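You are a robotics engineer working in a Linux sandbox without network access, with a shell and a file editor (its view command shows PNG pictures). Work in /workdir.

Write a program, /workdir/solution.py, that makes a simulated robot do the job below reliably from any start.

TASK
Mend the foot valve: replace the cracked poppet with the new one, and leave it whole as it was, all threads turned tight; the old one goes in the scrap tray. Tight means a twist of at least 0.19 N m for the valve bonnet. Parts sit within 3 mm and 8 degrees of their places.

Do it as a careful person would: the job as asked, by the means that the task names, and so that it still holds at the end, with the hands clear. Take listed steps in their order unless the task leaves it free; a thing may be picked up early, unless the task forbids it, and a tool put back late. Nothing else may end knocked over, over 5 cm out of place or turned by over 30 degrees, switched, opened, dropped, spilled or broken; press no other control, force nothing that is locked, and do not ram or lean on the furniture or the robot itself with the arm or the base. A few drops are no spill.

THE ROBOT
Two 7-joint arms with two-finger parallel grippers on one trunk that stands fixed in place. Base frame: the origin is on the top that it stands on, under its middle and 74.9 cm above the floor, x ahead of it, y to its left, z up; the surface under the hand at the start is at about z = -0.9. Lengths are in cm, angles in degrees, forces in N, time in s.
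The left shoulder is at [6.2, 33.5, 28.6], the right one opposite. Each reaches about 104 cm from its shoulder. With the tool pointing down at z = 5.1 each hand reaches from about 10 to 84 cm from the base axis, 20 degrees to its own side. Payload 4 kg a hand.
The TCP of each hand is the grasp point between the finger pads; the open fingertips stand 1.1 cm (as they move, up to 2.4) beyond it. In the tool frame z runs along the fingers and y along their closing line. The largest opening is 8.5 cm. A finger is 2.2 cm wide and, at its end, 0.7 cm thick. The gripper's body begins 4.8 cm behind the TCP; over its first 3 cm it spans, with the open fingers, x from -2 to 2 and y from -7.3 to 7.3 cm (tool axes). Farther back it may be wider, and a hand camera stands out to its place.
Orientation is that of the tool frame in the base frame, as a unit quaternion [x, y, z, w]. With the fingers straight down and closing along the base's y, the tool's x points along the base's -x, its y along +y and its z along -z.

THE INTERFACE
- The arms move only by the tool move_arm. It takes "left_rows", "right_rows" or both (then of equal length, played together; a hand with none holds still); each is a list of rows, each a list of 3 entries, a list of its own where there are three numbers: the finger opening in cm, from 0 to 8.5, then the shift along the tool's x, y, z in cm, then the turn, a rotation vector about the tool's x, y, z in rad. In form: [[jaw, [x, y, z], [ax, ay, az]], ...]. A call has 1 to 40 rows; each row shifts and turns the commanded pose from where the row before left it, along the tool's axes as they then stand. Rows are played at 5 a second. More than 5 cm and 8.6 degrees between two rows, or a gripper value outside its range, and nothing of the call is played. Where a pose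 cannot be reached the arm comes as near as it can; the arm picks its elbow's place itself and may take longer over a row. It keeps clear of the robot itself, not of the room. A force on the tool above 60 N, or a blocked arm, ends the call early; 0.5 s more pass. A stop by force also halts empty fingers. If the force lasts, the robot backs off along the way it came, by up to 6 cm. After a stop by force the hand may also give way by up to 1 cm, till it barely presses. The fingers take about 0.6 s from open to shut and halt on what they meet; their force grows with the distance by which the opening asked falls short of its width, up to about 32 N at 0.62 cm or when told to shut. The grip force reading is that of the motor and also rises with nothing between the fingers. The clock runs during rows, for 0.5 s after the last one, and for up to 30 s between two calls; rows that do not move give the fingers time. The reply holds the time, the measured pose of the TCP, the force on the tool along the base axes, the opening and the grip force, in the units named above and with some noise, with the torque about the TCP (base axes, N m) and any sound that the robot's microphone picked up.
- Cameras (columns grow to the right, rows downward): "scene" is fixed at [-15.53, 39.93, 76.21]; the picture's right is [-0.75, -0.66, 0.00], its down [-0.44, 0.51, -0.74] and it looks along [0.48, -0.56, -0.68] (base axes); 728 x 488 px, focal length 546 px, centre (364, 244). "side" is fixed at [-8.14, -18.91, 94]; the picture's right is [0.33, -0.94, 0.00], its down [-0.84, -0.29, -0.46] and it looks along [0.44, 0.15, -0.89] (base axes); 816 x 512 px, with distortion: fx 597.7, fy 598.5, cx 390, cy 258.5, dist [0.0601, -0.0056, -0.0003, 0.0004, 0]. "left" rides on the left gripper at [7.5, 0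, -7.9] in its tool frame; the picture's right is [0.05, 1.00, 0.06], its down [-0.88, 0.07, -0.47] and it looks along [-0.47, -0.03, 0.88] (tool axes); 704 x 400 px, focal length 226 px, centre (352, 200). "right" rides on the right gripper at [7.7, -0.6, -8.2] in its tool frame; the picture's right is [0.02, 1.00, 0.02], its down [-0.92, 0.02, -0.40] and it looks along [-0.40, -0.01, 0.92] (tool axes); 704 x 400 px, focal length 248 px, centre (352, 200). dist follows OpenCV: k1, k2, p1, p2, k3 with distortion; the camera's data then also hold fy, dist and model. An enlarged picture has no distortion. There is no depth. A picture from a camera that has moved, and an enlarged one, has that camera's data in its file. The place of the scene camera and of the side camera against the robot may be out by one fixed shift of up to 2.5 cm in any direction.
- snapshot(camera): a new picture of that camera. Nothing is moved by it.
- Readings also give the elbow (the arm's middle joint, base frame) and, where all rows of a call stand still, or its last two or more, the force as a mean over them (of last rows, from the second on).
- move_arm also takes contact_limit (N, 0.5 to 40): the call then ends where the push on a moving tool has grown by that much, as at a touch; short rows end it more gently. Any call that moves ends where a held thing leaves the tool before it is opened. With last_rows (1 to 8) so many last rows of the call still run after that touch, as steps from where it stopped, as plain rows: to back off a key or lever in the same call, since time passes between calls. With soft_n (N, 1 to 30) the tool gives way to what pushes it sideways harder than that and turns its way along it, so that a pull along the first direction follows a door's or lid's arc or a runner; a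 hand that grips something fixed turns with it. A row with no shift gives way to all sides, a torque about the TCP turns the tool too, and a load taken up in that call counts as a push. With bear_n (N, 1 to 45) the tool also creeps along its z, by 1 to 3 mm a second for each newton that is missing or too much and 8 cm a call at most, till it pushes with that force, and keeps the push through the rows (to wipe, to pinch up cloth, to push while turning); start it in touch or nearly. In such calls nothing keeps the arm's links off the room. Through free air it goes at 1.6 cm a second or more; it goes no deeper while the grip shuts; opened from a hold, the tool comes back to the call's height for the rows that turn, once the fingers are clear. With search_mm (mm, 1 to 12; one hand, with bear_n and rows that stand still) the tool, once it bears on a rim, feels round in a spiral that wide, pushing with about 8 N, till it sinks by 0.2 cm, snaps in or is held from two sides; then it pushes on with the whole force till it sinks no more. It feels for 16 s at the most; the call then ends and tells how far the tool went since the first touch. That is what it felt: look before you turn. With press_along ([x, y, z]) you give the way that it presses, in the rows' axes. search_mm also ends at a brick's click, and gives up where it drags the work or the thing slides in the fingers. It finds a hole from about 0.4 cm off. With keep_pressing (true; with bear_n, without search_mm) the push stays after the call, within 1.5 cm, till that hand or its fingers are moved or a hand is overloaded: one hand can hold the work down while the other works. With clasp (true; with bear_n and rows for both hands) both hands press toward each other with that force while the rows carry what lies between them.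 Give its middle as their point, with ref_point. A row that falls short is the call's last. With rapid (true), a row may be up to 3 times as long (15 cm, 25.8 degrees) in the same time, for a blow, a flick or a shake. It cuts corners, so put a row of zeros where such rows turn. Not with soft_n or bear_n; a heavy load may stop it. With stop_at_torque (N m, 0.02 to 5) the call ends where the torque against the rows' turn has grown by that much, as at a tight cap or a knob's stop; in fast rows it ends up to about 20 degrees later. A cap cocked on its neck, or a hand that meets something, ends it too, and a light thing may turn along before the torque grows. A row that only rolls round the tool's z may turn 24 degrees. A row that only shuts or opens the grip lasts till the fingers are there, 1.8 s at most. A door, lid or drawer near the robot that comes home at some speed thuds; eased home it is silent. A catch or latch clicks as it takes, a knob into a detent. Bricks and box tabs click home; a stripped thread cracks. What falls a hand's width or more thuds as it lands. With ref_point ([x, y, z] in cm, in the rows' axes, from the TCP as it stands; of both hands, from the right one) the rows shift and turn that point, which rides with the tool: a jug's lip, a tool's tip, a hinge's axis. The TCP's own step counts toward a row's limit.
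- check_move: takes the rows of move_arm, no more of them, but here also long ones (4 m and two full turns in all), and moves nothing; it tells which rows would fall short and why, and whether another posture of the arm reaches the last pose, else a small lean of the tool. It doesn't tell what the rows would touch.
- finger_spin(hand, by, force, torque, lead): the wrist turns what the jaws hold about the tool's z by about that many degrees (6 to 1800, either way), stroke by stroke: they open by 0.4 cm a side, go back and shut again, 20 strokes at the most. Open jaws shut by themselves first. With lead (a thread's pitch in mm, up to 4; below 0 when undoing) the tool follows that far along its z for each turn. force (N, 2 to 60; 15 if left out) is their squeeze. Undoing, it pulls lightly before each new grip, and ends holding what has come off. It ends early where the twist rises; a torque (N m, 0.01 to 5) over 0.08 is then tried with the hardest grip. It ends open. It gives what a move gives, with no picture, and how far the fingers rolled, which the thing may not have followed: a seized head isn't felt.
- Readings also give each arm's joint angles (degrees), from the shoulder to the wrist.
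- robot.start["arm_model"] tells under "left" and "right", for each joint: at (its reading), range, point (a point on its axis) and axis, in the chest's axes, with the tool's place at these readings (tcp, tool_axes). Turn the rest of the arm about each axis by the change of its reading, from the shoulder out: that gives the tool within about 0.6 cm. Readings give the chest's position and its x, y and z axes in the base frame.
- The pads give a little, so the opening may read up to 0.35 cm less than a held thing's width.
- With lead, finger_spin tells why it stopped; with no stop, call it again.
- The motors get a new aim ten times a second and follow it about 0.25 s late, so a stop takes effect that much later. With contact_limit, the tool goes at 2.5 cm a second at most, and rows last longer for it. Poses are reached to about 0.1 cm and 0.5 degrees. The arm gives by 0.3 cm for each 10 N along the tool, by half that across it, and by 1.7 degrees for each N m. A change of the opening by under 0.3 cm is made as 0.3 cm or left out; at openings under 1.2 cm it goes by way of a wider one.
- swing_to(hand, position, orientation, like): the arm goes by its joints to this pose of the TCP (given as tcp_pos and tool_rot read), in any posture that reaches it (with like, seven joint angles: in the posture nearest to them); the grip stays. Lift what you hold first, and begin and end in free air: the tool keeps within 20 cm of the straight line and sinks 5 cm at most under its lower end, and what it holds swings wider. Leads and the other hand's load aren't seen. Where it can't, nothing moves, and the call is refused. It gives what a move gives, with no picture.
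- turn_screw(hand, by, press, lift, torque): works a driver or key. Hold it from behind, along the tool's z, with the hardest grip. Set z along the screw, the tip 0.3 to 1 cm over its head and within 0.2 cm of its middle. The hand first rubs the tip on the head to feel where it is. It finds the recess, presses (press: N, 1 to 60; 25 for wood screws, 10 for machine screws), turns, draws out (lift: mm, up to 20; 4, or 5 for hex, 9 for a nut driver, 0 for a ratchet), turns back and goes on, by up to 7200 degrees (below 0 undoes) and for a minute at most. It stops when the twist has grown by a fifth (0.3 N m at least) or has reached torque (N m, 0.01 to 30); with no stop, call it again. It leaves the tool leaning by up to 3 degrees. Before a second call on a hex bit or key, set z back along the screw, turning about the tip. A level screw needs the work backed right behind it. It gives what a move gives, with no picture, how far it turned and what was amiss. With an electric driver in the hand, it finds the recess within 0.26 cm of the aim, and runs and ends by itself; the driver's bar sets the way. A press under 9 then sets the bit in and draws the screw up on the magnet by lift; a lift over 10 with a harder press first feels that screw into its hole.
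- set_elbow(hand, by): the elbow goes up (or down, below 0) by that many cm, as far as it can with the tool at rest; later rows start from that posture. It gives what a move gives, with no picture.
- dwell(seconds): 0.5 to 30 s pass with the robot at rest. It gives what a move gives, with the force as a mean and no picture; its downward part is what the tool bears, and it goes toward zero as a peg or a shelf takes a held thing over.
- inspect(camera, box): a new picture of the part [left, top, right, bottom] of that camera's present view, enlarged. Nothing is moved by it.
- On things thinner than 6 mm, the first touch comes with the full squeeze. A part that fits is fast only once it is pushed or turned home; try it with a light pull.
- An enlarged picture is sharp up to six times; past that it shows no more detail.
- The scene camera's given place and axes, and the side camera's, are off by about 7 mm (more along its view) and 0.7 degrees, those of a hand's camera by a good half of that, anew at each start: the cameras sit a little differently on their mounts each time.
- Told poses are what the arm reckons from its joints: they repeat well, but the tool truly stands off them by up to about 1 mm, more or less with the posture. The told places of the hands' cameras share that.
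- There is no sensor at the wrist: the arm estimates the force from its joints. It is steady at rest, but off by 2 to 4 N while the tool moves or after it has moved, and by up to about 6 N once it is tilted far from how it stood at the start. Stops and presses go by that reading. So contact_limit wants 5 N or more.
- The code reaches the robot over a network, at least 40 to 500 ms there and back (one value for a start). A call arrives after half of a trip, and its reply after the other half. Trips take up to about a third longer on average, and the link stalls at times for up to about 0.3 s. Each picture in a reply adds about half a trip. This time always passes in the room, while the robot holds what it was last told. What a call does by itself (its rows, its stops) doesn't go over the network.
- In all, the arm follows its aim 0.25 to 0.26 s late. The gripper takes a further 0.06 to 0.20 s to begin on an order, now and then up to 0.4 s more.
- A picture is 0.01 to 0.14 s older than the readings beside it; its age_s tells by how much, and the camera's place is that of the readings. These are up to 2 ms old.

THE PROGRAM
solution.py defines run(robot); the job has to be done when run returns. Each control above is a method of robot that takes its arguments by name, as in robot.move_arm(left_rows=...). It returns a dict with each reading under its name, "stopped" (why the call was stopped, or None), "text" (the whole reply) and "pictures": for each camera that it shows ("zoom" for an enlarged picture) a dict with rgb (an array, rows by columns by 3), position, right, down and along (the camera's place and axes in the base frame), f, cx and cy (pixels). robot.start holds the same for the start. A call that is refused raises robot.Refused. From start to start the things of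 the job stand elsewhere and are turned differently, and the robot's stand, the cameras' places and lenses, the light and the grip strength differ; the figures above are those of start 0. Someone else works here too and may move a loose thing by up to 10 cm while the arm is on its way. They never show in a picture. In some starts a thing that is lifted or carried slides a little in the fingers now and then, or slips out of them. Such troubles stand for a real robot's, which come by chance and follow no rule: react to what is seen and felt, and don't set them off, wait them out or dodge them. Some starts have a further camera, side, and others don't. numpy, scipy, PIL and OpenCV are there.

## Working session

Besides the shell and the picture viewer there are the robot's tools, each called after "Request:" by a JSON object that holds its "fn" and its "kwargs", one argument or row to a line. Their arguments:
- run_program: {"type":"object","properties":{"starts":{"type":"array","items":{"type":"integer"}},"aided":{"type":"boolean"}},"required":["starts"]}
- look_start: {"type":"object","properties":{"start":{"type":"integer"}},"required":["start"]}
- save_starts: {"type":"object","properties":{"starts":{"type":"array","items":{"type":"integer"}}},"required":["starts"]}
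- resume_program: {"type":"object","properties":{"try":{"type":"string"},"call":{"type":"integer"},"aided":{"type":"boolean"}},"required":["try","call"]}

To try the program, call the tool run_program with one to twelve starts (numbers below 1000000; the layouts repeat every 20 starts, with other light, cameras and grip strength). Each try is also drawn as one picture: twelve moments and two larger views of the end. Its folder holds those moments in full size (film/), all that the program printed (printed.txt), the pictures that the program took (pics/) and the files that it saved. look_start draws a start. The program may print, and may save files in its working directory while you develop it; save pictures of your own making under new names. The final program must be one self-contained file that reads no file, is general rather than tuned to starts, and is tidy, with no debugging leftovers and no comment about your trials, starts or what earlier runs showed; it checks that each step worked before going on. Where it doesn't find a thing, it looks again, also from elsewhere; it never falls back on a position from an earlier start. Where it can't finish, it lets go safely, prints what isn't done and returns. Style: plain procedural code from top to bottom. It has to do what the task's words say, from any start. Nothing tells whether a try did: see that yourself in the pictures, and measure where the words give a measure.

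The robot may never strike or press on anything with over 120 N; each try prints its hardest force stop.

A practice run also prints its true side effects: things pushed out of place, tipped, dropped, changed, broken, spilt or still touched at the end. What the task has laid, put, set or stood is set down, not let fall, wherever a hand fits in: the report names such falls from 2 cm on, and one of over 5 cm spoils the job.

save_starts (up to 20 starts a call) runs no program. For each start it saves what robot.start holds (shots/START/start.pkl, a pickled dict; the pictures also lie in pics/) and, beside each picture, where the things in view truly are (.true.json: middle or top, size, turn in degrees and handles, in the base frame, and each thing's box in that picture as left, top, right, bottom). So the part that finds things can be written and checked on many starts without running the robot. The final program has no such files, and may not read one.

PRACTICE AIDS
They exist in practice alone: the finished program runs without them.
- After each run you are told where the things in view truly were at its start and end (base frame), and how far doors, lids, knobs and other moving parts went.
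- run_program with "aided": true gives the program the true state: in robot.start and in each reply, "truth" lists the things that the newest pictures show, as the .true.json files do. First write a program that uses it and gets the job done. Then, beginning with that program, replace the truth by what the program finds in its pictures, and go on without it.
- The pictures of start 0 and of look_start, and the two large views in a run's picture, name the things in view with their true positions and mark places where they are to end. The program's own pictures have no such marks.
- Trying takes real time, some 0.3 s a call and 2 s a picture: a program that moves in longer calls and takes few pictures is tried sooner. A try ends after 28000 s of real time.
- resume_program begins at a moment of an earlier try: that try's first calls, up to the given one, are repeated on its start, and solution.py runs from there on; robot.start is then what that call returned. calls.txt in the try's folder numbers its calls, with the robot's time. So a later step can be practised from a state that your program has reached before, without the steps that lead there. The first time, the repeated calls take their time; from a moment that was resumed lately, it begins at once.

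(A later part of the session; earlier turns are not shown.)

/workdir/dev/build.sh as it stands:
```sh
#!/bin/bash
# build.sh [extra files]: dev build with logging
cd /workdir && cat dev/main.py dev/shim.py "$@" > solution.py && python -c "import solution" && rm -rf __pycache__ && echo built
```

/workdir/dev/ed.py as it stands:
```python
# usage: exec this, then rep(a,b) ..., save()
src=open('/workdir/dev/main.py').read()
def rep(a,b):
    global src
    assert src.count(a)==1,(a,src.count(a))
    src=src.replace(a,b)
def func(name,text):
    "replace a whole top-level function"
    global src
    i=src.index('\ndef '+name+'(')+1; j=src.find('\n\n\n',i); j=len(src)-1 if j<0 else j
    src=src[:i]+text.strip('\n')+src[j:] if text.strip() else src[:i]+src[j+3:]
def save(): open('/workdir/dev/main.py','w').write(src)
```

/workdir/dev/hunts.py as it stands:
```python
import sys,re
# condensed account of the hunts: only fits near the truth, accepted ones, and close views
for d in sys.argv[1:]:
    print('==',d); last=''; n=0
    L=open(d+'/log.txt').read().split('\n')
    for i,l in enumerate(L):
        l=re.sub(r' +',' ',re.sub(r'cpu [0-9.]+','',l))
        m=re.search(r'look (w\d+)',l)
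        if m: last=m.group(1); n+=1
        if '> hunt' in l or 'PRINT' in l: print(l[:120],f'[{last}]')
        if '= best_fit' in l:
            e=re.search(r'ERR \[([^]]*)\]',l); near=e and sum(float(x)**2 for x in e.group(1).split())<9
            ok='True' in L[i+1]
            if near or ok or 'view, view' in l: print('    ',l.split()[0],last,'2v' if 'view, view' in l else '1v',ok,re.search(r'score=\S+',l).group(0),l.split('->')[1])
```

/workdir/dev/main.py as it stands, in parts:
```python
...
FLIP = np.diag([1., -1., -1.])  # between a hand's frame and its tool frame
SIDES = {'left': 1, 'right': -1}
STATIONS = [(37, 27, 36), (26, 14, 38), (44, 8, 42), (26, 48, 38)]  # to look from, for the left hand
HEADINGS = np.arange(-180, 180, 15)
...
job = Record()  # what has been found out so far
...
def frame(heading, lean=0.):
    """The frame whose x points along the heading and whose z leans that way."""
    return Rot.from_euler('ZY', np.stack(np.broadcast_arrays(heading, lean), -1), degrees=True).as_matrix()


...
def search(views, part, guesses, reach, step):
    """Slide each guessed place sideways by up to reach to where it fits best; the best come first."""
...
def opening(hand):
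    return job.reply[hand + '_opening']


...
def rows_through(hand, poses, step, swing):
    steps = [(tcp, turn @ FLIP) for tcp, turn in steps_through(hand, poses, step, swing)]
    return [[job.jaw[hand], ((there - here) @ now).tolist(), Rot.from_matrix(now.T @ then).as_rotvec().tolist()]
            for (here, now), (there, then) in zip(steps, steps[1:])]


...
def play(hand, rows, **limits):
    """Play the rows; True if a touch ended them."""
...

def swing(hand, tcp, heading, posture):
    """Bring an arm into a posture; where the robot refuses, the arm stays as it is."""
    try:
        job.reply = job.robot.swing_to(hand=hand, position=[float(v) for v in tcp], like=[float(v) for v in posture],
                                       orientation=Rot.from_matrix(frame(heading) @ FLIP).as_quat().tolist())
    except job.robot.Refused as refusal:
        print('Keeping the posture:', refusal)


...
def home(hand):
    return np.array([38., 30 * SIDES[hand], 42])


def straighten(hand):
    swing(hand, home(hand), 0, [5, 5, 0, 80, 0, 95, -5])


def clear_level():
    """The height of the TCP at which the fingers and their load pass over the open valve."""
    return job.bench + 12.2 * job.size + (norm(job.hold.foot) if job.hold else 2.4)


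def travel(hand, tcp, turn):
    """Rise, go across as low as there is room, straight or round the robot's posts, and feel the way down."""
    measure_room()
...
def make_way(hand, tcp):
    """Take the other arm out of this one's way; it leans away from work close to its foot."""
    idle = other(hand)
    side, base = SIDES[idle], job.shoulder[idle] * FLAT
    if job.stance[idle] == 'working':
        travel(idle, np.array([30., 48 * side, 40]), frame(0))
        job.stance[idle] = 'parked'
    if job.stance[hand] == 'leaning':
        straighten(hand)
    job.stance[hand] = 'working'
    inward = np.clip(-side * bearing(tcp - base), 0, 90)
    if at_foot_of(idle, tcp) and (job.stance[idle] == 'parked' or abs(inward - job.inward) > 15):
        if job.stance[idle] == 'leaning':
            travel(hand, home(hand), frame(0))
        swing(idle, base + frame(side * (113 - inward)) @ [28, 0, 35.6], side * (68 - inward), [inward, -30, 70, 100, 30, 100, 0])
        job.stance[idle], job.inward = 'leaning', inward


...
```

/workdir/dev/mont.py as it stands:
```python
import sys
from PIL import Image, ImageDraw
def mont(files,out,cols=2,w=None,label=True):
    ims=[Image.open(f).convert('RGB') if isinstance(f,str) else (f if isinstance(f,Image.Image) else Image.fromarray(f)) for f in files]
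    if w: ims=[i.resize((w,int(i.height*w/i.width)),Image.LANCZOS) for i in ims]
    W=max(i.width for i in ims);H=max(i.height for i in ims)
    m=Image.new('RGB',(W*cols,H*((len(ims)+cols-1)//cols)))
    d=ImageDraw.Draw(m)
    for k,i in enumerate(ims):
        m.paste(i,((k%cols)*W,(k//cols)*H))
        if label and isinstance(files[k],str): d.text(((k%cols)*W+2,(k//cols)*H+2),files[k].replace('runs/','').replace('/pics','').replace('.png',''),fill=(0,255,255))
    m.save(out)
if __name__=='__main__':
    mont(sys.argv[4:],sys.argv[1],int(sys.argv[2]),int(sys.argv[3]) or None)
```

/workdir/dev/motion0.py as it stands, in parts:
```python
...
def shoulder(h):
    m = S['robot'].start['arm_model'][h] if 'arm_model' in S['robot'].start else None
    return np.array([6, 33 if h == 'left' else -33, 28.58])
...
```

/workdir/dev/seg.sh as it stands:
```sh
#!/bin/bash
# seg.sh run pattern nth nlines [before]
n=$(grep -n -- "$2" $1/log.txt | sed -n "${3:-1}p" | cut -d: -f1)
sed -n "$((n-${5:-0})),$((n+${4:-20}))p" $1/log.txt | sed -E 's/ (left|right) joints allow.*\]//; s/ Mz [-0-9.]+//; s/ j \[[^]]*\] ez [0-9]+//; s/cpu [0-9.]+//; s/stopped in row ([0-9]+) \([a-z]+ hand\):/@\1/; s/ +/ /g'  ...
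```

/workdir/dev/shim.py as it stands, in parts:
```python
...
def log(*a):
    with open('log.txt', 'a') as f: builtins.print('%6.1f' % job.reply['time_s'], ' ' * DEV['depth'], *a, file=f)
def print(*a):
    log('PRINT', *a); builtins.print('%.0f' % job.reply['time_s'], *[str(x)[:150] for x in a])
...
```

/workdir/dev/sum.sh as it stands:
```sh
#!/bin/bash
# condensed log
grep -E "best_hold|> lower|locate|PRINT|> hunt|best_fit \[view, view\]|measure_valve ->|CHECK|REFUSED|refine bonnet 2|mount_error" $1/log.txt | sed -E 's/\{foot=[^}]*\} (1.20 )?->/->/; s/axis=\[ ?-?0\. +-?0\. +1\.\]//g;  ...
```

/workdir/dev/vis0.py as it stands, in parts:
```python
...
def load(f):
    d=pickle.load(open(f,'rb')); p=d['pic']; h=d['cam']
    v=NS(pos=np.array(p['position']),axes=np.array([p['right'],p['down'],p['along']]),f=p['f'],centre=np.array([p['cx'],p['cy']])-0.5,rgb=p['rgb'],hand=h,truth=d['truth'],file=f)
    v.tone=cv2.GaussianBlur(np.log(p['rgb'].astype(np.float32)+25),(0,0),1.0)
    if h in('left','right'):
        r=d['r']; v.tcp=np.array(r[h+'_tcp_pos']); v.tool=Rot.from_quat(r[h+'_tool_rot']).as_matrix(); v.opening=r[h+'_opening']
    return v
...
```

```bash
cd /workdir && grep -n -B3 -A1 "swing_to" runs/017_start229/calls.txt | awk -F'[-:]' '{print}' | grep -E "103[0-9]\." | cut -c1-150 | head; grep -B2 REFUSED runs/017_start212/log.txt | cut -c1-200; grep -l REFUSED runs/01[3-7]*/log.txt; grep -E " 69[0-9]\.[0-9] " runs/017_start212/calls.txt | cut -c1-120 | head -4
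cat > /tmp/e8.py <<'E'
exec(open('/workdir/dev/ed.py').read())
rep("def swing(hand, tcp, heading, posture):","def swing(hand, tcp, turn, posture):")
rep("Rot.from_matrix(frame(heading) @ FLIP).as_quat()","Rot.from_matrix(turn @ FLIP).as_quat()")
rep("[28, 0, 35.6], side * (68 - inward), [inward","[28, 0, 35.6], frame(side * (68 - inward)), [inward")
func('straighten','''
def straighten(hand):
    """Bring an arm home in its usual posture; a wrist that has turned over is righted while held out straight."""
    joints = job.reply[hand + '_joint angles']
    if joints[5] < 0:
        heading = -45 * SIDES[hand]
        tcp, turn = job.shoulder[hand] + frame(heading) @ [61, 0, 36], frame(heading, -75)
        for posture in (joints, [45, 5, 0, 80, joints[4], -20, joints[6]], [45, 5, 0, 80, 0, 20, 0]):
            swing(hand, tcp, turn, posture)
    swing(hand, home(hand), frame(0), [5, 5, 0, 80, 0, 95, -5])
''')
save()
E
python /tmp/e8.py
cat > /tmp/sc.py <<'E'

def scenario(robot):
    job.robot=robot; job.reply=robot.start; job.shoulder={'left':np.array([6.2,33.5,28.6]),'right':np.array([6.2,-33.5,28.6])}
    print(job.reply['left_joint angles'])
    straighten('left'); print(job.reply['left_joint angles'], job.reply['left_opening'])
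E
dev/build.sh /tmp/sc.py; python - <<'E'
import pickle,glob
for f in sorted(glob.glob('/workdir/shots/*/start.pkl')):
    d=pickle.load(open(f,'rb')); print([int(d[h+'_joint angles'][5]) for h in('left','right')],end='')
E
```

```text
 686.2   . move l 17 20 [33.22, 20.82, 14.23] h-45/l-1 F [0.3, 1.2, -1.0] Mz -0.11 o 6.05 j [79, 44, 94, 128, 129, -69, -92] ez 58 left joints allow a turn about the tool's z of: [320.0, -110.0]
 691.1   . move l 10  [38.01, 30.18, 41.92] h-0/l-0 F [0.2, 1.5, -0.4] Mz -0.02 o 6.05 j [69, 36, 120, 86, 147, -110, -135] ez 62 left joints allow a turn about the tool's z of: [350.0, -40.0]
 693.8   REFUSED swing_to it found no way there; nothing moved
runs/017_start212/log.txt
runs/017_start229/log.txt
411 691.1 s move_arm
412 691.2 s check_move
413 693.8 s move_arm
414 694.0 s check_move
built
[93, 96][90, 94][87, 79][79, 76][95, 96][98, 96][84, 88][93, 90][86, 78][87, 84][93, 85][97, 90][80, 85][71, 80][88, 84][78, 81][83, 100][89, 75][98, 92][93, 93][88, 88][96, 99][85, 76][88, 79][83, 84][81, 89]
```

```bash
cd /workdir && grep -E " 10(23|31)\.[0-9] " runs/017_start229/calls.txt | grep -v check | head; sed -n 410,418p runs/017_start212/calls.txt
```

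```text
547 1023.8 s swing_to
559 1031.6 s move_arm
410 687.1 s check_move
411 691.1 s move_arm
412 691.2 s check_move
413 693.8 s move_arm
414 694.0 s check_move
415 695.8 s move_arm
416 695.9 s inspect
417 696.1 s inspect
418 696.5 s check_move
```

Request:
{"fn": "resume_program", "kwargs": {
  "try": "017_start229",
  "call": 559
}}

```text
start 229: the program ran to its end; ended at 1041 s after 4 calls; force stops 0; side effects: fv poppet is still touched; picture: runs/018_start229/film.png
truly, at the start (base frame, cm): new poppet middle [23.9, -22.9, 2.9], turned -103.0 degrees; stem guide middle [15.2, -26.3, 9.1], turned -94.0 degrees; valve bonnet middle [15.2, -26.3, 9.1], turned -94.0 degrees; scrap tray top [20.2, -5.0, -0.2], turned -93.0 degrees; float arm carton middle [46.4, -67.8, 5.5], turned -104.0 degrees; poppet block middle [26.2, -37.9, 2.8], turned -80.0 degrees; check valve carton middle [49.4, 14.8, 5.5], turned -152.0 degrees; leaflet middle [46.3, -28.0, 13.0], turned -87.0 degrees; scrap tray middle [20.2, -5.0, 0.9], turned -93.0 degrees
truly, at the end (base frame, cm): new poppet middle [51.2, -11.5, 63.9], turned -25.0 degrees; spring spacer middle [35.4, -36.0, -0.1], turned 155.0 degrees; valve spring middle [28.2, -18.7, 0.7], turned 170.0 degrees; stem guide middle [30.0, 10.5, 0.1], turned -89.0 degrees; valve bonnet middle [17.7, -13.7, 4.4], turned -70.0 degrees; cracked poppet middle [18.6, -2.1, 3.3], turned -54.0 degrees; scrap tray top [21.4, -0.6, -0.2], turned -101.0 degrees; poppet block middle [26.2, -37.9, 2.8], turned -80.0 degrees
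1032 [-107.8, -25.4, -73.6, 83.4, 155.1, -102.7, -150.1]
1040 Keeping the posture: it found no way there; nothing moved
1040 Keeping the posture: it found no way there; nothing moved
1040 [19.7, -0.3, -24.1, 86.6, 176.8, -17.9, -176.7] 1.13
```

Request:
{"fn": "resume_program", "kwargs": {
  "try": "017_start212",
  "call": 413
}}

```text
start 212: the program ran to its end; ended at 719 s after 4 calls; force stops 0; side effects: none; picture: runs/019_start212/film.png
truly, at the start (base frame, cm): new poppet middle [15.9, -5.2, 3.0], turned -90.0 degrees; valve bonnet middle [24.7, -7.8, 9.0], turned -89.0 degrees; scrap tray top [13.9, 12.2, -0.1], turned -70.0 degrees; leaflet middle [51.1, -11.3, 13.7], turned -101.0 degrees; poppet block middle [32.9, -17.0, 0.6], turned -104.0 degrees; check valve carton middle [54.2, 34.5, 5.4], turned -84.0 degrees
truly, at the end (base frame, cm): new poppet middle [24.6, -7.8, 6.4], turned -68.0 degrees; spring spacer middle [24.6, -7.8, 5.5], turned -60.0 degrees; valve spring middle [24.6, -7.8, 7.1], turned -95.0 degrees; stem guide middle [33.4, 20.8, 0.2], turned -72.0 degrees; valve bonnet middle [38.9, -1.2, 2.3], turned 82.0 degrees; cracked poppet middle [12.1, 14.2, 1.2], turned 72.0 degrees; scrap tray top [13.9, 12.2, -0.1], turned -70.0 degrees; check valve carton middle [54.2, 34.5, 5.4], turned -84.0 degrees; coupling carton middle [30.8, -71.0, 5.4], turned -114.0 degrees
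694 [69.0, 36.2, 120.4, 86.4, 147.0, -110.5, -135.7]
719 [32.7, 0.2, 27.9, 85.8, -0.1, 93.9, -4.9] 6.05
```

```bash
cd /workdir && cat runs/018_start229/log.txt runs/019_start212/log.txt | cut -c1-220; python - <<'E'
import pickle
d=pickle.load(open('/workdir/shots/0/start.pkl','rb')); print(d['arm_model']['left']['range'],d['arm_model']['right']['range'])
E
cat > /tmp/sc.py <<'E'

def scenario(robot):
    job.robot=robot; job.reply=robot.start; job.shoulder={'left':np.array([6.2,33.5,28.6]),'right':np.array([6.2,-33.5,28.6])}
    hand='left'; job.jaw={hand:0}; J=lambda:job.reply['left_joint angles']
    heading = -45 * SIDES[hand]
    wrist=job.shoulder[hand] + frame(heading) @ [34, 0, 43]
    def at(h,l): return wrist-31*frame(heading+h,l)[:,2],frame(heading+h,l)
    swing(hand,*at(0,-75),J()); print(J())
    swing(hand,*at(0,-75),[45,5,0,80,170,-15,-170]); print(J())
    swing(hand,*at(0,-75),[45,5,0,80,0,15,0]); print(J())
    if J()[5]<0:
        swing(hand,*at(0,-88),J()); print(J())
        swing(hand,*at(0,-85),[45,5,0,80,0,15,0]); print(J())
    swing(hand, home(hand), frame(0), [5, 5, 0, 80, 0, 95, -5]); print(J())
E
dev/build.sh /tmp/sc.py
```

```text
1031.6  PRINT [-107.8, -25.4, -73.6, 83.4, 155.1, -102.7, -150.1]
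1031.6  . swin l 0  [50.63, -5.85, 59.09] h-42/l-65 F [1.1, -1.4, -0.3] Mz -0.15 o 1.16 j [-69, -29, -68, 87, 108, -51, -124] ez 65 stops so far: 1 stopped (left hand): the arm was blocked (hand on something outside); th
1035.4  . swin l 0  [49.27, -9.49, 65.05] h-45/l-76 F [0.5, 1.3, 5.7] Mz 0.0 o 1.13 j [19, 0, -24, 86, 176, -17, -176] ez 70 stops so far: 1
1040.5  REFUSED swing_to it found no way there; nothing moved
1040.5  PRINT Keeping the posture: it found no way there; nothing moved
1040.5  REFUSED swing_to it found no way there; nothing moved
1040.5  PRINT Keeping the posture: it found no way there; nothing moved
1040.5  PRINT [19.7, -0.3, -24.1, 86.6, 176.8, -17.9, -176.7] 1.13
 693.8  PRINT [69.0, 36.2, 120.4, 86.4, 147.0, -110.5, -135.7]
 693.8  . swin l 0  [49.31, -9.63, 64.64] h-45/l-75 F [0.3, 1.5, -2.3] Mz -0.12 o 6.05 j [126, 20, 113, 88, 110, -38, -127] ez 67
 698.2  . swin l 0  [49.36, -9.53, 64.61] h-45/l-75 F [0.6, 1.8, -1.1] Mz -0.09 o 6.05 j [45, 0, 2, 87, 175, -18, -175] ez 70
 704.6  . swin l 0  [49.36, -9.63, 64.56] h-45/l-75 F [-1.7, 0.1, -0.4] Mz 0.43 o 6.05 j [56, -1, 12, 87, -3, 18, 3] ez 70
 714.4  . swin l 0  [37.98, 29.97, 41.94] h0/l-0 F [1.2, 1.4, 0.4] Mz 0.19 o 6.05 j [32, 0, 27, 85, 0, 93, -4] ez 70
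 719.0  PRINT [32.7, 0.2, 27.9, 85.8, -0.1, 93.9, -4.9] 6.05
[[-175.0, 175.0], [-126.0, 126.0], [-175.0, 175.0], [2.0, 145.0], [-175.0, 175.0], [-117.0, 117.0], [-175.0, 175.0]] [[-175.0, 175.0], [-126.0, 126.0], [-175.0, 175.0], [2.0, 145.0], [-175.0, 175.0], [-117.0, 117.0], [-175.0, 175.0]]
built
```

Request:
{"fn": "resume_program", "kwargs": {
  "try": "017_start229",
  "call": 559
}}

```text
start 229: the program ran to its end; ended at 1044 s after 6 calls; force stops 0; side effects: fv poppet is still touched; picture: runs/020_start229/film.png
truly, at the start (base frame, cm): new poppet middle [23.9, -22.9, 2.9], turned -103.0 degrees; stem guide middle [15.2, -26.3, 9.1], turned -94.0 degrees; valve bonnet middle [15.2, -26.3, 9.1], turned -94.0 degrees; scrap tray top [20.2, -5.0, -0.2], turned -93.0 degrees; float arm carton middle [46.4, -67.8, 5.5], turned -104.0 degrees; poppet block middle [26.2, -37.9, 2.8], turned -80.0 degrees; check valve carton middle [49.4, 14.8, 5.5], turned -152.0 degrees; leaflet middle [46.3, -28.0, 13.0], turned -87.0 degrees; scrap tray middle [20.2, -5.0, 0.9], turned -93.0 degrees
truly, at the end (base frame, cm): new poppet middle [54.1, -14.5, 69.9], turned -23.0 degrees; spring spacer middle [35.4, -36.0, -0.1], turned 155.0 degrees; valve spring middle [28.2, -18.7, 0.7], turned 170.0 degrees; stem guide middle [30.0, 10.5, 0.1], turned -89.0 degrees; valve bonnet middle [17.7, -13.7, 4.4], turned -70.0 degrees; cracked poppet middle [18.6, -2.1, 3.3], turned -54.0 degrees; scrap tray top [21.4, -0.6, -0.2], turned -101.0 degrees; poppet block middle [26.2, -37.9, 2.8], turned -80.0 degrees
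1035 [-73.3, -28.7, -74.1, 89.1, 105.0, -47.2, -122.4]
1042 [45.2, 2.3, 1.3, 85.0, 177.6, -15.4, -177.0]
1042 Keeping the posture: it found no way there; nothing moved
1042 [45.2, 2.3, 1.3, 85.0, 177.6, -15.4, -177.0]
1044 [61.6, 2.9, 18.7, 85.3, 150.1, -4.4, -151.1]
1044 Keeping the posture: it found no way there; nothing moved
1044 [61.6, 2.9, 18.7, 85.3, 150.1, -4.4, -151.1]
1044 Keeping the posture: it found no way there; nothing moved
1044 [61.6, 2.9, 18.7, 85.3, 150.1, -4.4, -151.1]
```

```bash
cd /workdir && grep swin runs/020_start229/log.txt | head -2 | cut -c1-500; grep -h "swin" runs/01[3-7]*/log.txt | grep -E "stopped|leant" | cut -c1-300 | head -5; ls runs/020_start229/film; python dev/mont.py /tmp/m.png 3 500 $(ls runs/020_start229/film/* | sed -n '1p;3p;4p;5p;6p;8p')
```

```text
1031.6  . swin l 0  [52.26, -6.69, 57.19] h-41/l-66 F [1.1, -1.0, 0.9] Mz -0.11 o 1.16 j [-73, -28, -74, 89, 105, -47, -122] ez 65 stops so far: 1 stopped (left hand): the arm was blocked; the commanded pose is now the measured one
1035.3  . swin l 0  [51.32, -11.15, 65.29] h-45/l-77 F [0.5, 4.2, 16.4] Mz 0.04 o 1.13 j [45, 2, 1, 85, 177, -15, -177] ez 70 stops so far: 1
00_1026s.png
01_1026s.png
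02_1026s.png
03_1026s.png
04_1026s.png
05_1026s.png
06_1044s.png
07_1044s.png
08_1044s.png
09_1044s.png
10_1044s.png
11_1044s.png
```

View /tmp/m.png

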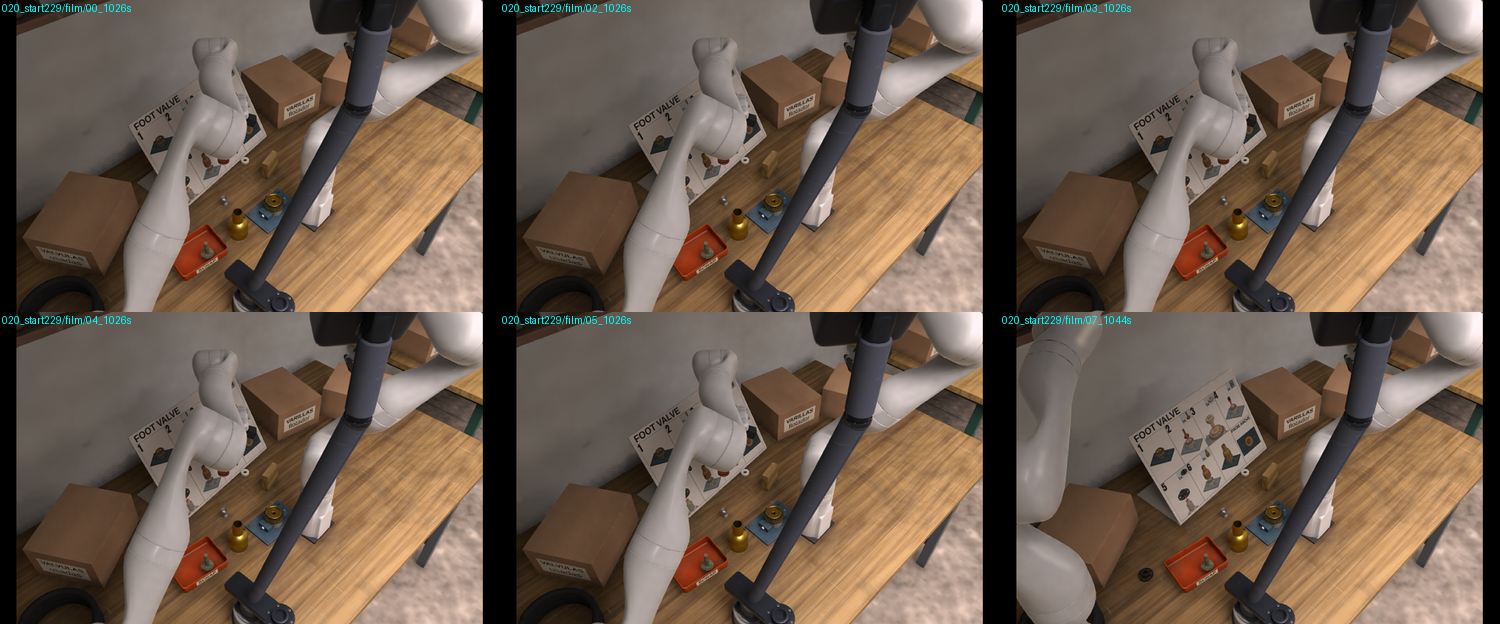

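```bash
cd /workdir && ls shots/*/pics/*side.png | wc -l; python dev/mont.py /tmp/m.png 4 390 $(for i in 9 16 6 15 1 17; do ls shots/$i/pics/000_scene.png shots/$i/pics/000_side.png 2>/dev/null; done)
```

```text
26
```

View /tmp/m.png

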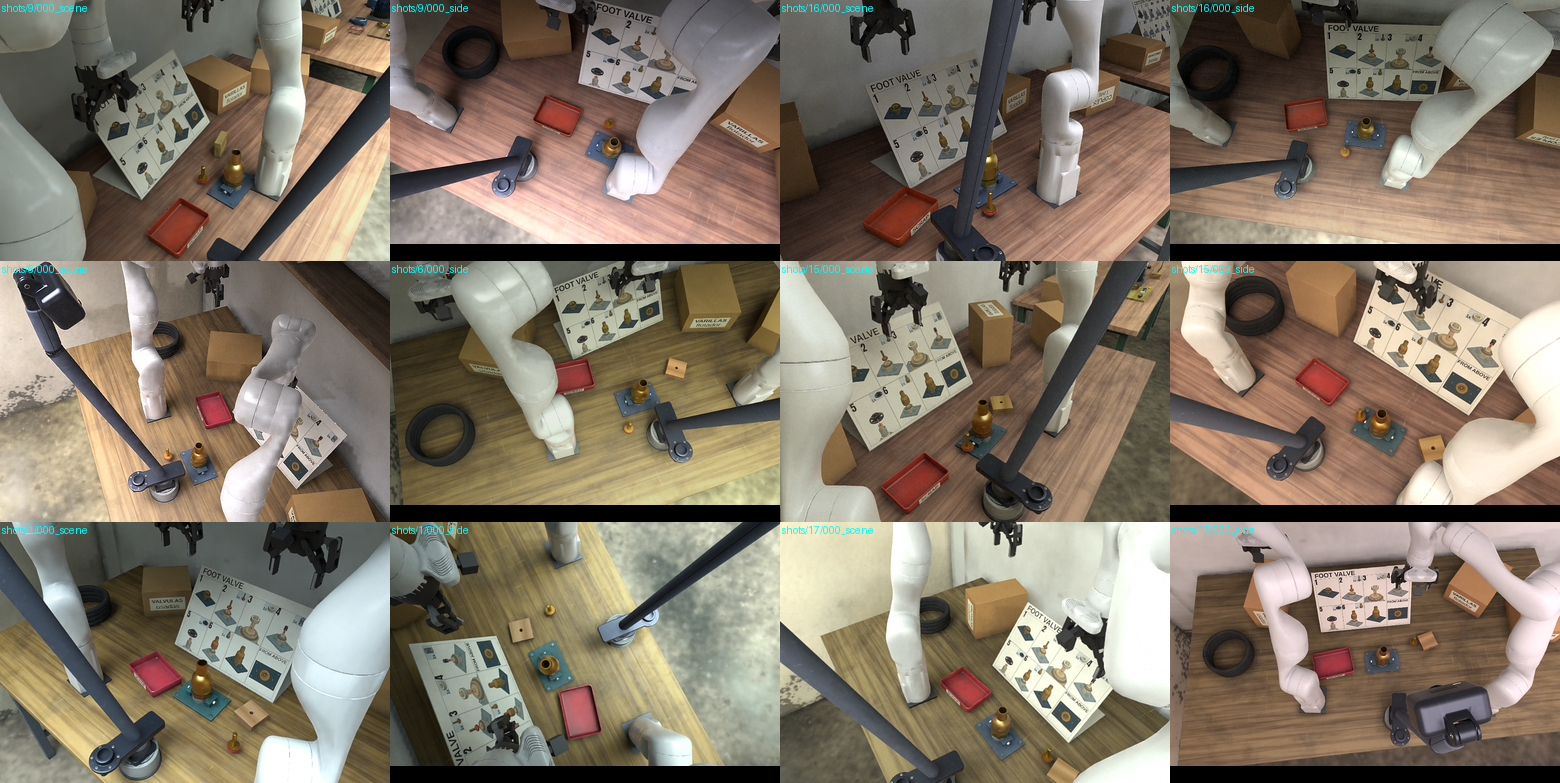

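```bash
cd /workdir && cat > /tmp/e9.py <<'E'
exec(open('/workdir/dev/ed.py').read())
rep("(44, 8, 42)","(39, 6, 38)")
func('straighten','''
def straighten(hand):
    """Bring an arm home in its usual posture; a wrist that has turned over is righted while held out straight."""
    joints, heading = job.reply[hand + '_joint angles'], -65 * SIDES[hand]
    if joints[5] < 0:
        held_out = job.shoulder[hand] + frame(heading) @ [61, 0, 36], frame(heading, -75)
        play(hand, rows_through(hand, [held_out], 3.5, 8))
        swing(hand, *held_out, [65, 5, 0, 80, joints[4], -20, joints[6]])
        swing(hand, *held_out, [65, 5, 0, 80, 0, 20, 0])
        play(hand, rows_through(hand, [(home(hand), frame(0))], 3.5, 8))
    swing(hand, home(hand), frame(0), [5, 5, 0, 80, 0, 95, -5])
''')
save()
E
python /tmp/e9.py
cat > /tmp/sc.py <<'E'

def scenario(robot):
    job.robot=robot; job.reply=robot.start; job.shoulder={'left':np.array([6.2,33.5,28.6]),'right':np.array([6.2,-33.5,28.6])}; job.jaw={'left':0 if opening('left')<2 else 6}
    straighten('left'); print(job.reply['left_joint angles'], job.reply['left_opening'])
E
dev/build.sh /tmp/sc.py
```

```text
built
```

Request:
{"fn": "resume_program", "kwargs": {
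  "try": "017_start229",
  "call": 559
}}

```text
start 229: the program ran to its end; ended at 1047 s after 5 calls; force stops 0; side effects: fv poppet is still touched; picture: runs/021_start229/film.png
truly, at the start (base frame, cm): new poppet middle [23.9, -22.9, 2.9], turned -103.0 degrees; stem guide middle [15.2, -26.3, 9.1], turned -94.0 degrees; valve bonnet middle [15.2, -26.3, 9.1], turned -94.0 degrees; scrap tray top [20.2, -5.0, -0.2], turned -93.0 degrees; float arm carton middle [46.4, -67.8, 5.5], turned -104.0 degrees; poppet block middle [26.2, -37.9, 2.8], turned -80.0 degrees; check valve carton middle [49.4, 14.8, 5.5], turned -152.0 degrees; leaflet middle [46.3, -28.0, 13.0], turned -87.0 degrees; scrap tray middle [20.2, -5.0, 0.9], turned -93.0 degrees
truly, at the end (base frame, cm): new poppet middle [38.0, 30.1, 39.3], turned 16.0 degrees; spring spacer middle [35.4, -36.0, -0.1], turned 155.0 degrees; valve spring middle [28.2, -18.7, 0.7], turned 170.0 degrees; stem guide middle [30.0, 10.5, 0.1], turned -89.0 degrees; valve bonnet middle [17.7, -13.7, 4.4], turned -70.0 degrees; cracked poppet middle [18.6, -2.1, 3.3], turned -54.0 degrees; scrap tray top [21.4, -0.6, -0.2], turned -101.0 degrees; suction hose coil middle [31.7, 34.3, 2.8], turned 31.0 degrees; check valve carton middle [49.4, 14.8, 5.5], turned -152.0 degrees; poppet block middle [26.2, -37.9, 2.8], turned -80.0 degrees
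1041 Keeping the posture: it found no way there; nothing moved
1047 Keeping the posture: it found no way there; nothing moved
1047 [-108.9, -23.5, -77.0, 82.5, 156.5, -102.1, -152.2] 1.16
```

Request:
{"fn": "resume_program", "kwargs": {
  "try": "017_start212",
  "call": 413
}}

```text
start 212: the program ran to its end; ended at 724 s after 5 calls; force stops 0; side effects: none; picture: runs/022_start212/film.png
truly, at the start (base frame, cm): new poppet middle [15.9, -5.2, 3.0], turned -90.0 degrees; valve bonnet middle [24.7, -7.8, 9.0], turned -89.0 degrees; scrap tray top [13.9, 12.2, -0.1], turned -70.0 degrees; leaflet middle [51.1, -11.3, 13.7], turned -101.0 degrees; poppet block middle [32.9, -17.0, 0.6], turned -104.0 degrees; check valve carton middle [54.2, 34.5, 5.4], turned -84.0 degrees
truly, at the end (base frame, cm): new poppet middle [24.6, -7.8, 6.4], turned -68.0 degrees; spring spacer middle [24.6, -7.8, 5.5], turned -60.0 degrees; valve spring middle [24.6, -7.8, 7.1], turned -95.0 degrees; stem guide middle [33.4, 20.8, 0.2], turned -72.0 degrees; valve bonnet middle [38.9, -1.2, 2.3], turned 82.0 degrees; cracked poppet middle [12.1, 14.2, 1.2], turned 72.0 degrees; scrap tray top [13.9, 12.2, -0.1], turned -70.0 degrees; check valve carton middle [54.2, 34.5, 5.4], turned -84.0 degrees; coupling carton middle [30.8, -71.0, 5.4], turned -114.0 degrees
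724 [35.4, 0.5, 30.6, 85.3, 0.0, 94.5, -4.6] 6.05
```

```bash
cd /workdir && cat runs/021_*/log.txt runs/022_*/log.txt | sed -E 's/ (left|right) joints allow.*\]//; s/ Mz [-0-9.]+//' | cut -c1-300
```

```text
1031.6  . move l 17  [32.18, -21.73, 64.61] h-65/l-75 F [-0.4, 0.4, 0.0] o 1.16 j [-55, -36, -60, 85, 87, -62, -123] ez 62
1035.8  . swin l 0  [31.97, -21.75, 64.59] h-65/l-75 F [-0.7, -0.5, 1.0] o 1.16 j [34, 0, -29, 86, 174, -18, -175] ez 70
1041.1  REFUSED swing_to it found no way there; nothing moved
1041.1  PRINT Keeping the posture: it found no way there; nothing moved
1041.1  . move l 17  [38.07, 30.12, 42.26] h0/l0 F [-0.5, 0.2, 0.6] o 1.16 j [-108, -23, -77, 82, 156, -102, -152] ez 66
1046.7  REFUSED swing_to it found no way there; nothing moved
1046.7  PRINT Keeping the posture: it found no way there; nothing moved
1046.7  PRINT [-108.9, -23.5, -77.0, 82.5, 156.5, -102.1, -152.2] 1.16
 693.8  . move l 17  [32.08, -21.71, 64.76] h-65/l-75 F [-1.3, 0.6, -1.2] o 6.05 j [124, 42, 128, 88, 81, -71, -125] ez 59
 697.8  . swin l 0  [31.96, -21.79, 64.59] h-65/l-75 F [0.0, 0.5, -1.3] o 6.05 j [60, 0, -3, 87, 176, -18, -176] ez 70
 707.4  . swin l 0  [31.99, -21.78, 64.63] h-65/l-75 F [1.0, 1.4, -0.7] o 6.05 j [70, -1, 6, 87, -2, 18, 2] ez 70
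 717.1  . move l 17  [37.93, 30.11, 42.15] h-0/l0 F [0.9, 0.8, -0.4] o 6.05 j [35, 0, 30, 85, 0, 94, -4] ez 70
 721.2  . swin l 0  [38.02, 29.98, 42.02] h-0/l0 F [0.1, 2.2, -0.2] o 6.05 j [35, 0, 30, 85, 0, 94, -4] ez 70
 723.5  PRINT [35.4, 0.5, 30.6, 85.3, 0.0, 94.5, -4.6] 6.05
```

```bash
cd /workdir && sed -i "s/    straighten('left');/    set_jaws('left',4); straighten('left');/" /tmp/sc.py && dev/build.sh /tmp/sc.py
```

```text
built
```

Request:
{"fn": "resume_program", "kwargs": {
  "try": "017_start229",
  "call": 559
}}

```text
start 229: the program ran to its end; ended at 1057 s after 6 calls; force stops 0; side effects: none; picture: runs/023_start229/film.png
truly, at the start (base frame, cm): new poppet middle [23.9, -22.9, 2.9], turned -103.0 degrees; stem guide middle [15.2, -26.3, 9.1], turned -94.0 degrees; valve bonnet middle [15.2, -26.3, 9.1], turned -94.0 degrees; scrap tray top [20.2, -5.0, -0.2], turned -93.0 degrees; float arm carton middle [46.4, -67.8, 5.5], turned -104.0 degrees; poppet block middle [26.2, -37.9, 2.8], turned -80.0 degrees; check valve carton middle [49.4, 14.8, 5.5], turned -152.0 degrees; leaflet middle [46.3, -28.0, 13.0], turned -87.0 degrees; scrap tray middle [20.2, -5.0, 0.9], turned -93.0 degrees
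truly, at the end (base frame, cm): new poppet middle [30.4, 37.2, 0.8], turned 73.0 degrees; spring spacer middle [35.4, -36.0, -0.1], turned 155.0 degrees; valve spring middle [28.2, -18.7, 0.7], turned 170.0 degrees; stem guide middle [30.0, 10.5, 0.1], turned -89.0 degrees; valve bonnet middle [17.7, -13.7, 4.4], turned -70.0 degrees; cracked poppet middle [18.6, -2.1, 3.3], turned -54.0 degrees; scrap tray top [21.4, -0.6, -0.2], turned -101.0 degrees; suction hose coil middle [31.7, 34.3, 2.8], turned 31.0 degrees; check valve carton middle [49.4, 14.8, 5.5], turned -152.0 degrees; poppet block middle [26.2, -37.9, 2.8], turned -80.0 degrees
1057 [1.1, 1.2, -3.8, 84.7, -0.2, 94.1, -4.8] 4.03
```

```bash
cd /workdir && cat > dev/widths.py <<'E'
import sys,re,pickle,numpy as np
W={'bonnet':2.95,'stem guide':2.05,'spring':2.0,'spacer':2.66,'new poppet':1.12,'cracked poppet':1.12}; R={}
for d in sys.argv[1:]:
    s=pickle.load(open(d+'/job.pkl','rb'))['size']; part=None; o=None
    for l in open(d+'/log.txt'):
        m=re.search(r'> pick_up (.*) (bench|valve|tray)',l)
        if m: part=m.group(1)
        m=re.search(r' o ([0-9.]+) j',l)
        if m: o=float(m.group(1))
        if '> put_down' in l or '= lower' in l: R.setdefault(part,[]).append(round(o-W[part]*s,2))
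for k,v in R.items(): v=np.sort(v); print(k,len(v),v[:5],v[-7:])
E
python dev/widths.py runs/01[3-7]_*; for s in 210 217; do dev/sum.sh runs/017_start$s 200 | tail -3; done; dev/sum.sh runs/017_start215 170 | sed -n '/^ 689/,$p' | grep -v CHECK | head -24
```

```text
bonnet 148 [-0.18 -0.18 -0.18 -0.18 -0.17] [0.08 0.09 0.09 0.09 0.09 0.09 0.09]
stem guide 139 [-0.06 -0.06 -0.06 -0.05 -0.05] [0.05 0.05 0.05 1.89 1.89 1.99 1.99]
spring 166 [-0.06 -0.06 -0.06 -0.06 -0.04] [0.25 0.29 0.29 0.29 0.29 0.29 0.29]
spacer 137 [-0.1  -0.1  -0.1  -0.1  -0.09] [0.01 0.01 0.01 0.04 0.04 0.04 0.04]
cracked poppet 82 [-0.03 -0.03 -0.03 -0.02 -0.02] [0.02 0.02 0.02 0.02 0.03 0.03 0.03]
new poppet 149 [-0.02 -0.02 -0.01 -0.01 -0.01] [0.03 0.03 0.03 0.03 0.03 0.04 0.04]
 607.2 CHECK right hand would fall short: row 6, 7, 8, 9, 10, 11 (row 6: the arm would meet the robot's body; short by 0.8 cm and 23.0 degrees; another posture of the arm reaches the last pose)
 618.1 = best_fit [view, view] new poppet -> {foot=[ 4.42 -8.9 1.55] axis=[-0.79 0.57 -0.23] score=0.59} TRUTH [1.7, -7.0, 0.9] tilt 103 ERR [-0.06 0.11 -0.18]
 618.1 PRINT STUCK new poppet valve no hand can get at the new poppet
1309.0 > hunt bonnet
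1331.6 = best_fit [view, view] bonnet -> {foot=[ 6.99 -7.88 1.89] axis=[-0.11 0.99 0. ] score=0.56} 
1331.6 PRINT STUCK bonnet valve no hand can get at the bonnet
 689.1 PRINT Trying again: DROP spring at [ 31. -10. 14.]
 690.3 > hunt spring
 713.2 = best_fit [view, view] spring -> {foot=[23.78 -5.62 -0.18] axis=[ 0.86 -0.5 -0.09] score=0.31} TRUTH [24.9, -6.1, 0.2] tilt 90 ERR [-0.02 -0.16 -0.49]
 736.0 = best_fit [view, view] spring -> {foot=[16.73 -8.73 1.12] axis=[ 0.03 -1. -0.05] score=0.31} 
 752.9 = best_fit [view, view] spring -> {foot=[ 15.57 -13.88 -0.21] axis=[ 0.62 -0.78 -0.05] score=0.28} 
 769.1 = best_fit [view, view] spring -> {foot=[ 17.84 -12.91 3.42] axis=[ 0.01 0.96 -0.29] score=0.39} 
 788.8 = best_fit [view, view] spring -> {foot=[ 18.06 -16.03 0.08] axis=[-0.78 0.61 0.1 ] score=0.29} 
 809.9 = best_fit [view, view] spring -> {foot=[ 16.97 -11.22 0.81] axis=[-0.09 0.99 0.08] score=0.34} 
 826.5 = best_fit [view, view] spring -> {foot=[ 18.21 -15.86 0.13] axis=[-0.81 0.57 0.1 ] score=0.27} 
 878.8 = best_fit [view, view] spring -> {foot=[38.38 6.51 3.33] axis=[1. 0.01 0.06] score=0.37} 
 888.1 PRINT Trying again: the right hand finds no way
 896.8 > hunt spring
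 916.9 = best_fit [view, view] spring -> {foot=[ 15.8 -13.27 1.05] axis=[ 0.62 -0.79 -0.06] score=0.27} 
 933.0 = best_fit [view, view] spring -> {foot=[ 18.1 -12.62 3.12] axis=[ 0.29 0.95 -0.1 ] score=0.35} 
 949.8 = best_fit [view, view] spring -> {foot=[ 18.15 -15.98 0.24] axis=[-0.79 0.61 0.06] score=0.29} 
 974.5 = best_fit [view, view] spring -> {foot=[ 15.66 -13.47 0.99] axis=[ 0.64 -0.77 -0.06] score=0.27} 
1016.9 = best_fit [view, view] spring -> {foot=[40.96 6.49 3.06] axis=[-1. -0.01 -0.1 ] score=0.39} 
1042.1 = best_fit [view, view] spring -> {foot=[46.97 15.41 1.67] axis=[-0.02 -1. 0.07] score=0.11} 
1067.4 = best_fit [view, view] spring -> {foot=[47.9 17.32 2.41] axis=[-0.11 0.99 0.06] score=0.05} 
1096.8 = best_fit [view, view] spring -> {foot=[25.93 -6.84 -0.29] axis=[-0.91 0.41 0.01] score=0.42} TRUTH [24.9, -6.1, 0.2] tilt 90 ERR [-0.13 -0.22 -0.48]
1115.9 = best_fit [view, view] spring -> {foot=[ 17.73 -12.62 2.6 ] axis=[ 0.23 0.95 -0.22] score=0.35} 
1132.5 = best_fit [view, view] spring -> {foot=[ 21.05 -13.14 3.23] axis=[-0.97 0.01 0.25] score=0.36} 
1150.5 = best_fit [view, view] spring -> {foot=[ 18.83 -10.15 3.13] axis=[-0.29 -0.95 0.09] score=0.34} 
1173.2 = best_fit [view, view] spring -> {foot=[ 16.88 -11.23 0.89] axis=[-0.08 1. -0. ] score=0.33} 
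```

```bash
cd /workdir && dev/seg.sh runs/017_start211 "held thing left" 1 14 12 200; python dev/hunts.py runs/017_start211 | sed -E 's/ +/ /g' | sed -n '/^ 44[0-9]/,/^ 76[0-9]/p' | cut -c1-150 | head -20;  dev/seg.sh runs/017_start211 "can't lift" 1 1 12 200
```

```text
 757.2 = best_fit [view, view] spacer {foot=[25.3 -9.58 8.77] axis=[0. 0. 1.]} -> {foot=[25.24 -9.55 9.57] axis=[-0.21 0.49 0.84] score=0.74} TRUTH [25.2, -9.3, 9.8] tilt 34 ERR [-0.06 -0.03 0.15]
 757.2 = is_it [view, view] spacer {foot=[25.24 -9.55 9.57] axis=[-0.21 0.49 0.84] score=0.74} -> True 
 757.2 > pick_up spacer bench
 757.2 = best_hold spacer bench -> hold(right h113 l0 s-33 tcp[25.04 -9.1 12.53] foot[-0.5 -0. -2.96]) strain 0.3
 757.2 . move r 5 [25.01, -9.08, 15.02] h113/l0 F [0.0, 1.3, 1.7] o 4.13
 762.3 look w192_pick_up.pkl [25.14 -9.33 9.95]
 762.3 refine spacer 1 {foot=[25.27 -9.57 9.58] axis=[-0.22 0.49 0.84] score=0.94} moved [ 0.03 -0.02 0.02]
 762.3 = locate right spacer {foot=[25.24 -9.55 9.57] axis=[-0.21 0.49 0.84]} 1.20 -> {foot=[25.27 -9.57 9.58] axis=[-0.22 0.49 0.84] score=0.94} TRUTH [25.2, -9.3, 9.8] tilt 34 ERR [-0.03 -0.05 0.17]
 762.3 . move r 1 [25.14, -9.09, 15.08] h115/l-0 F [0.3, 2.1, 1.2] o 4.13
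 763.3 . move r 1 [25.05, -9.15, 15.15] h115/l-0 F [0.9, 1.3, 1.7] o 4.13
 764.1 . move r 1 [25.06, -9.14, 15.05] h114/l0 F [0.8, 2.0, 2.1] o 4.13
 764.9 . move r 8 7 [25.05, -9.14, 12.52] h115/l-0 F [0.3, 1.2, 0.2] o 4.13
 767.1 . move r 1 [25.09, -9.12, 12.55] h115/l-0 F [0.9, 1.4, 0.3] o 0.0 @1 the held thing left the tool; the commanded pose is now the measured one
 768.3 PRINT Trying again: @1 the held thing left the tool; the commanded pose is now the measured one
 768.3 > back_off
 768.3 . move r 1 [25.08, -9.12, 12.54] h115/l-0 F [0.9, 1.3, 0.3] o 3.89
 769.5 . move r 4 20 [25.07, -9.15, 14.21] h115/l0 F [0.2, 1.1, -1.1] o 3.89
 771.0 > pick_up spacer bench
 771.0 = best_hold spacer bench -> hold(right h114 l0 s-33 tcp[25.07 -9.12 12.55] foot[-0.5 -0. -2.96]) strain 0.3
 771.0 . move r 3 [25.0, -9.1, 15.12] h115/l-0 F [0.0, -0.7, 0.3] o 4.21
 774.0 look w193_pick_up.pkl [25.17 -9.35 9.97]
 774.0 refine spacer 1 {foot=[24.32 -7.98 9.56] axis=[-0.2 0.5 0.84] score=0.41} moved [ 0.05 0.4 -0.02]
 774.0 = locate right spacer {foot=[25.27 -9.57 9.58] axis=[-0.22 0.49 0.84] score=0.94} 1.20 -> None TRUTH [25.2, -9.5, 5.3] tilt 0
 774.0 PRINT Trying again: the spacer isn't where it should be
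 774.0 > back_off
 774.0 > hunt spacer
 774.0 > close_views spacer {foot=[25.3 -9.58 8.77] axis=[0. 0. 1.]}
 448.2 PRINT Trying again: DROP spacer at [ 25. -10. 14.] [w053]
 449.4 > hunt spacer [w053]
 455.1 w055 2v False score=0.58} {foot=[25.14 -9.56 9.49] axis=[-0.03 0.43 0.9 ] score=0.58} TRUTH [25.2, -9.3, 9.8] tilt 34 ERR [-0.07 -0.06 0.1 ]
 466.6 w057 2v False score=0.40} {foot=[24.6 -9.84 5.55] axis=[0. 1. 0.01] score=0.40} TRUTH [25.2, -9.3, 9.8] tilt 34 ERR [-0.6 -0.09 -4.24]
 472.0 w059 1v True score=0.63} {foot=[25.74 -6.9 1.08] axis=[0.48 0.88 0.02] score=0.64} TRUTH [25.2, -9.3, 9.8] tilt 34 ERR [ 0.76 2.79 -8.72]
 486.4 w061 2v False score=0.64} {foot=[26.58 -6.88 2.87] axis=[-0.44 -0.89 0.14] score=0.49} 
 490.9 w062 1v True score=0.62} {foot=[ 25.73 -11.08 1.45] axis=[ 0.14 -0.99 -0.07] score=0.70} TRUTH [25.2, -9.3, 9.8] tilt 34 ERR [ 0.6 -2.22 -8.38]
 500.0 w064 2v False score=0.70} {foot=[28.67 -9.96 3.96] axis=[-0.98 0.19 -0.01] score=0.41} TRUTH [25.2, -9.3, 9.8] tilt 34 ERR [ 3.03 -0.57 -5.85]
 505.3 w066 1v True score=0.54} {foot=[ 27.61 -25.22 0.49] axis=[-0.89 0.45 0.02] score=0.67} 
 515.8 w068 2v False score=0.67} {foot=[ 26.02 -23.92 0.3 ] axis=[ 0.42 0.89 -0.14] score=0.44} 
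 521.3 w070 1v True score=0.69} {foot=[ 27.06 -28.57 0.32] axis=[-0.89 0.45 0.02] score=0.65} 
 538.7 w072 2v False score=0.65} {foot=[ 25.77 -28.89 -0.68] axis=[-0.89 0.46 0.04] score=0.40} 
 543.7 w073 1v True score=0.54} {foot=[ 25.79 -12.06 1.03] axis=[-0.25 0.96 0.09] score=0.65} TRUTH [25.2, -9.3, 9.8] tilt 34 ERR [ 0.48 -2.33 -8.73]
 553.1 w075 2v False score=0.65} {foot=[ 25.88 -13.13 4.28] axis=[ 0.01 1. -0.05] score=0.42} TRUTH [25.2, -9.3, 9.8] tilt 34 ERR [ 0.68 -3.37 -5.54]
 558.3 w079 1v True score=0.53} {foot=[26.29 -6.21 1.36] axis=[-0.49 -0.87 -0.01] score=0.65} TRUTH [25.2, -9.3, 9.8] tilt 34 ERR [ 0.87 2.69 -8.45]
 573.2 w081 2v False score=0.65} {foot=[26.4 -7.64 2.87] axis=[ 0.46 0.89 -0. ] score=0.46} TRUTH [25.2, -9.3, 9.8] tilt 34 ERR [ 1.41 2.06 -6.93]
 577.8 w127 1v True score=0.37} {foot=[-12.79 6.22 0.24] axis=[0.32 0.94 0.1 ] score=0.65} 
 577.8 PRINT Trying again: the right hand finds no way [w127]
 616.4 > hunt spacer [w127]
 623.8 w129 2v False score=0.59} {foot=[25.1 -9.57 9.45] axis=[-0.01 0.43 0.9 ] score=0.59} TRUTH [25.2, -9.3, 9.8] tilt 34 ERR [-0.1 -0.08 0.06]
1532.1 . move r 13 9 [19.2, 18.46, 8.32] h79/l25 F [2.0, 1.5, 0.4] o 4.48
1535.3 look w359_pick_up.pkl [18.48 14.54 2.03]
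1535.3 refine bonnet 1 {foot=[17.54 9.82 2.3 ] axis=[0.2 0.98 0. ] score=0.74} moved [0.04 0.35 0.27]
1535.3 = locate right bonnet {foot=[17.5 9.58 2.03] axis=[0.19 0.98 0. ]} 1.20 -> {foot=[17.54 9.82 2.3 ] axis=[0.2 0.98 0. ] score=0.74} TRUTH [18.5, 14.6, 2.0] tilt 90 ERR [0.03 0.18 0.3 ]
1535.3 . move r 1 [19.33, 18.77, 8.64] h79/l25 F [1.1, 1.5, -0.5] o 4.48
1536.4 . move r 1 [19.24, 18.72, 8.58] h79/l25 F [0.7, -0.1, 0.8] o 4.48
1537.2 . move r 1 [19.41, 18.7, 8.62] h79/l25 F [1.1, -0.3, 0.8] o 4.48
1538.0 . move r 14 7 [19.44, 18.77, 4.09] h79/l25 F [1.6, 0.8, 4.1] o 4.51
1541.4 . move r 1 [19.3, 18.98, 4.54] h79/l24 F [1.8, 2.5, 10.0] o 3.0
1542.7 . move r 7 14 [19.31, 18.49, 6.93] h79/l25 F [0.8, 0.3, -2.4] o 2.97
1544.7 . move r 8 6 [19.29, 18.7, 4.76] h79/l25 F [1.4, 0.6, -0.3] o 2.92 @8 TOUCH
1547.2 . move r 2 6 [19.33, 18.71, 4.74] h79/l25 F [1.3, 0.9, 4.6] o 2.92
1548.2 PRINT Trying again: the right hand can't lift the bonnet
1548.2 > back_off
```

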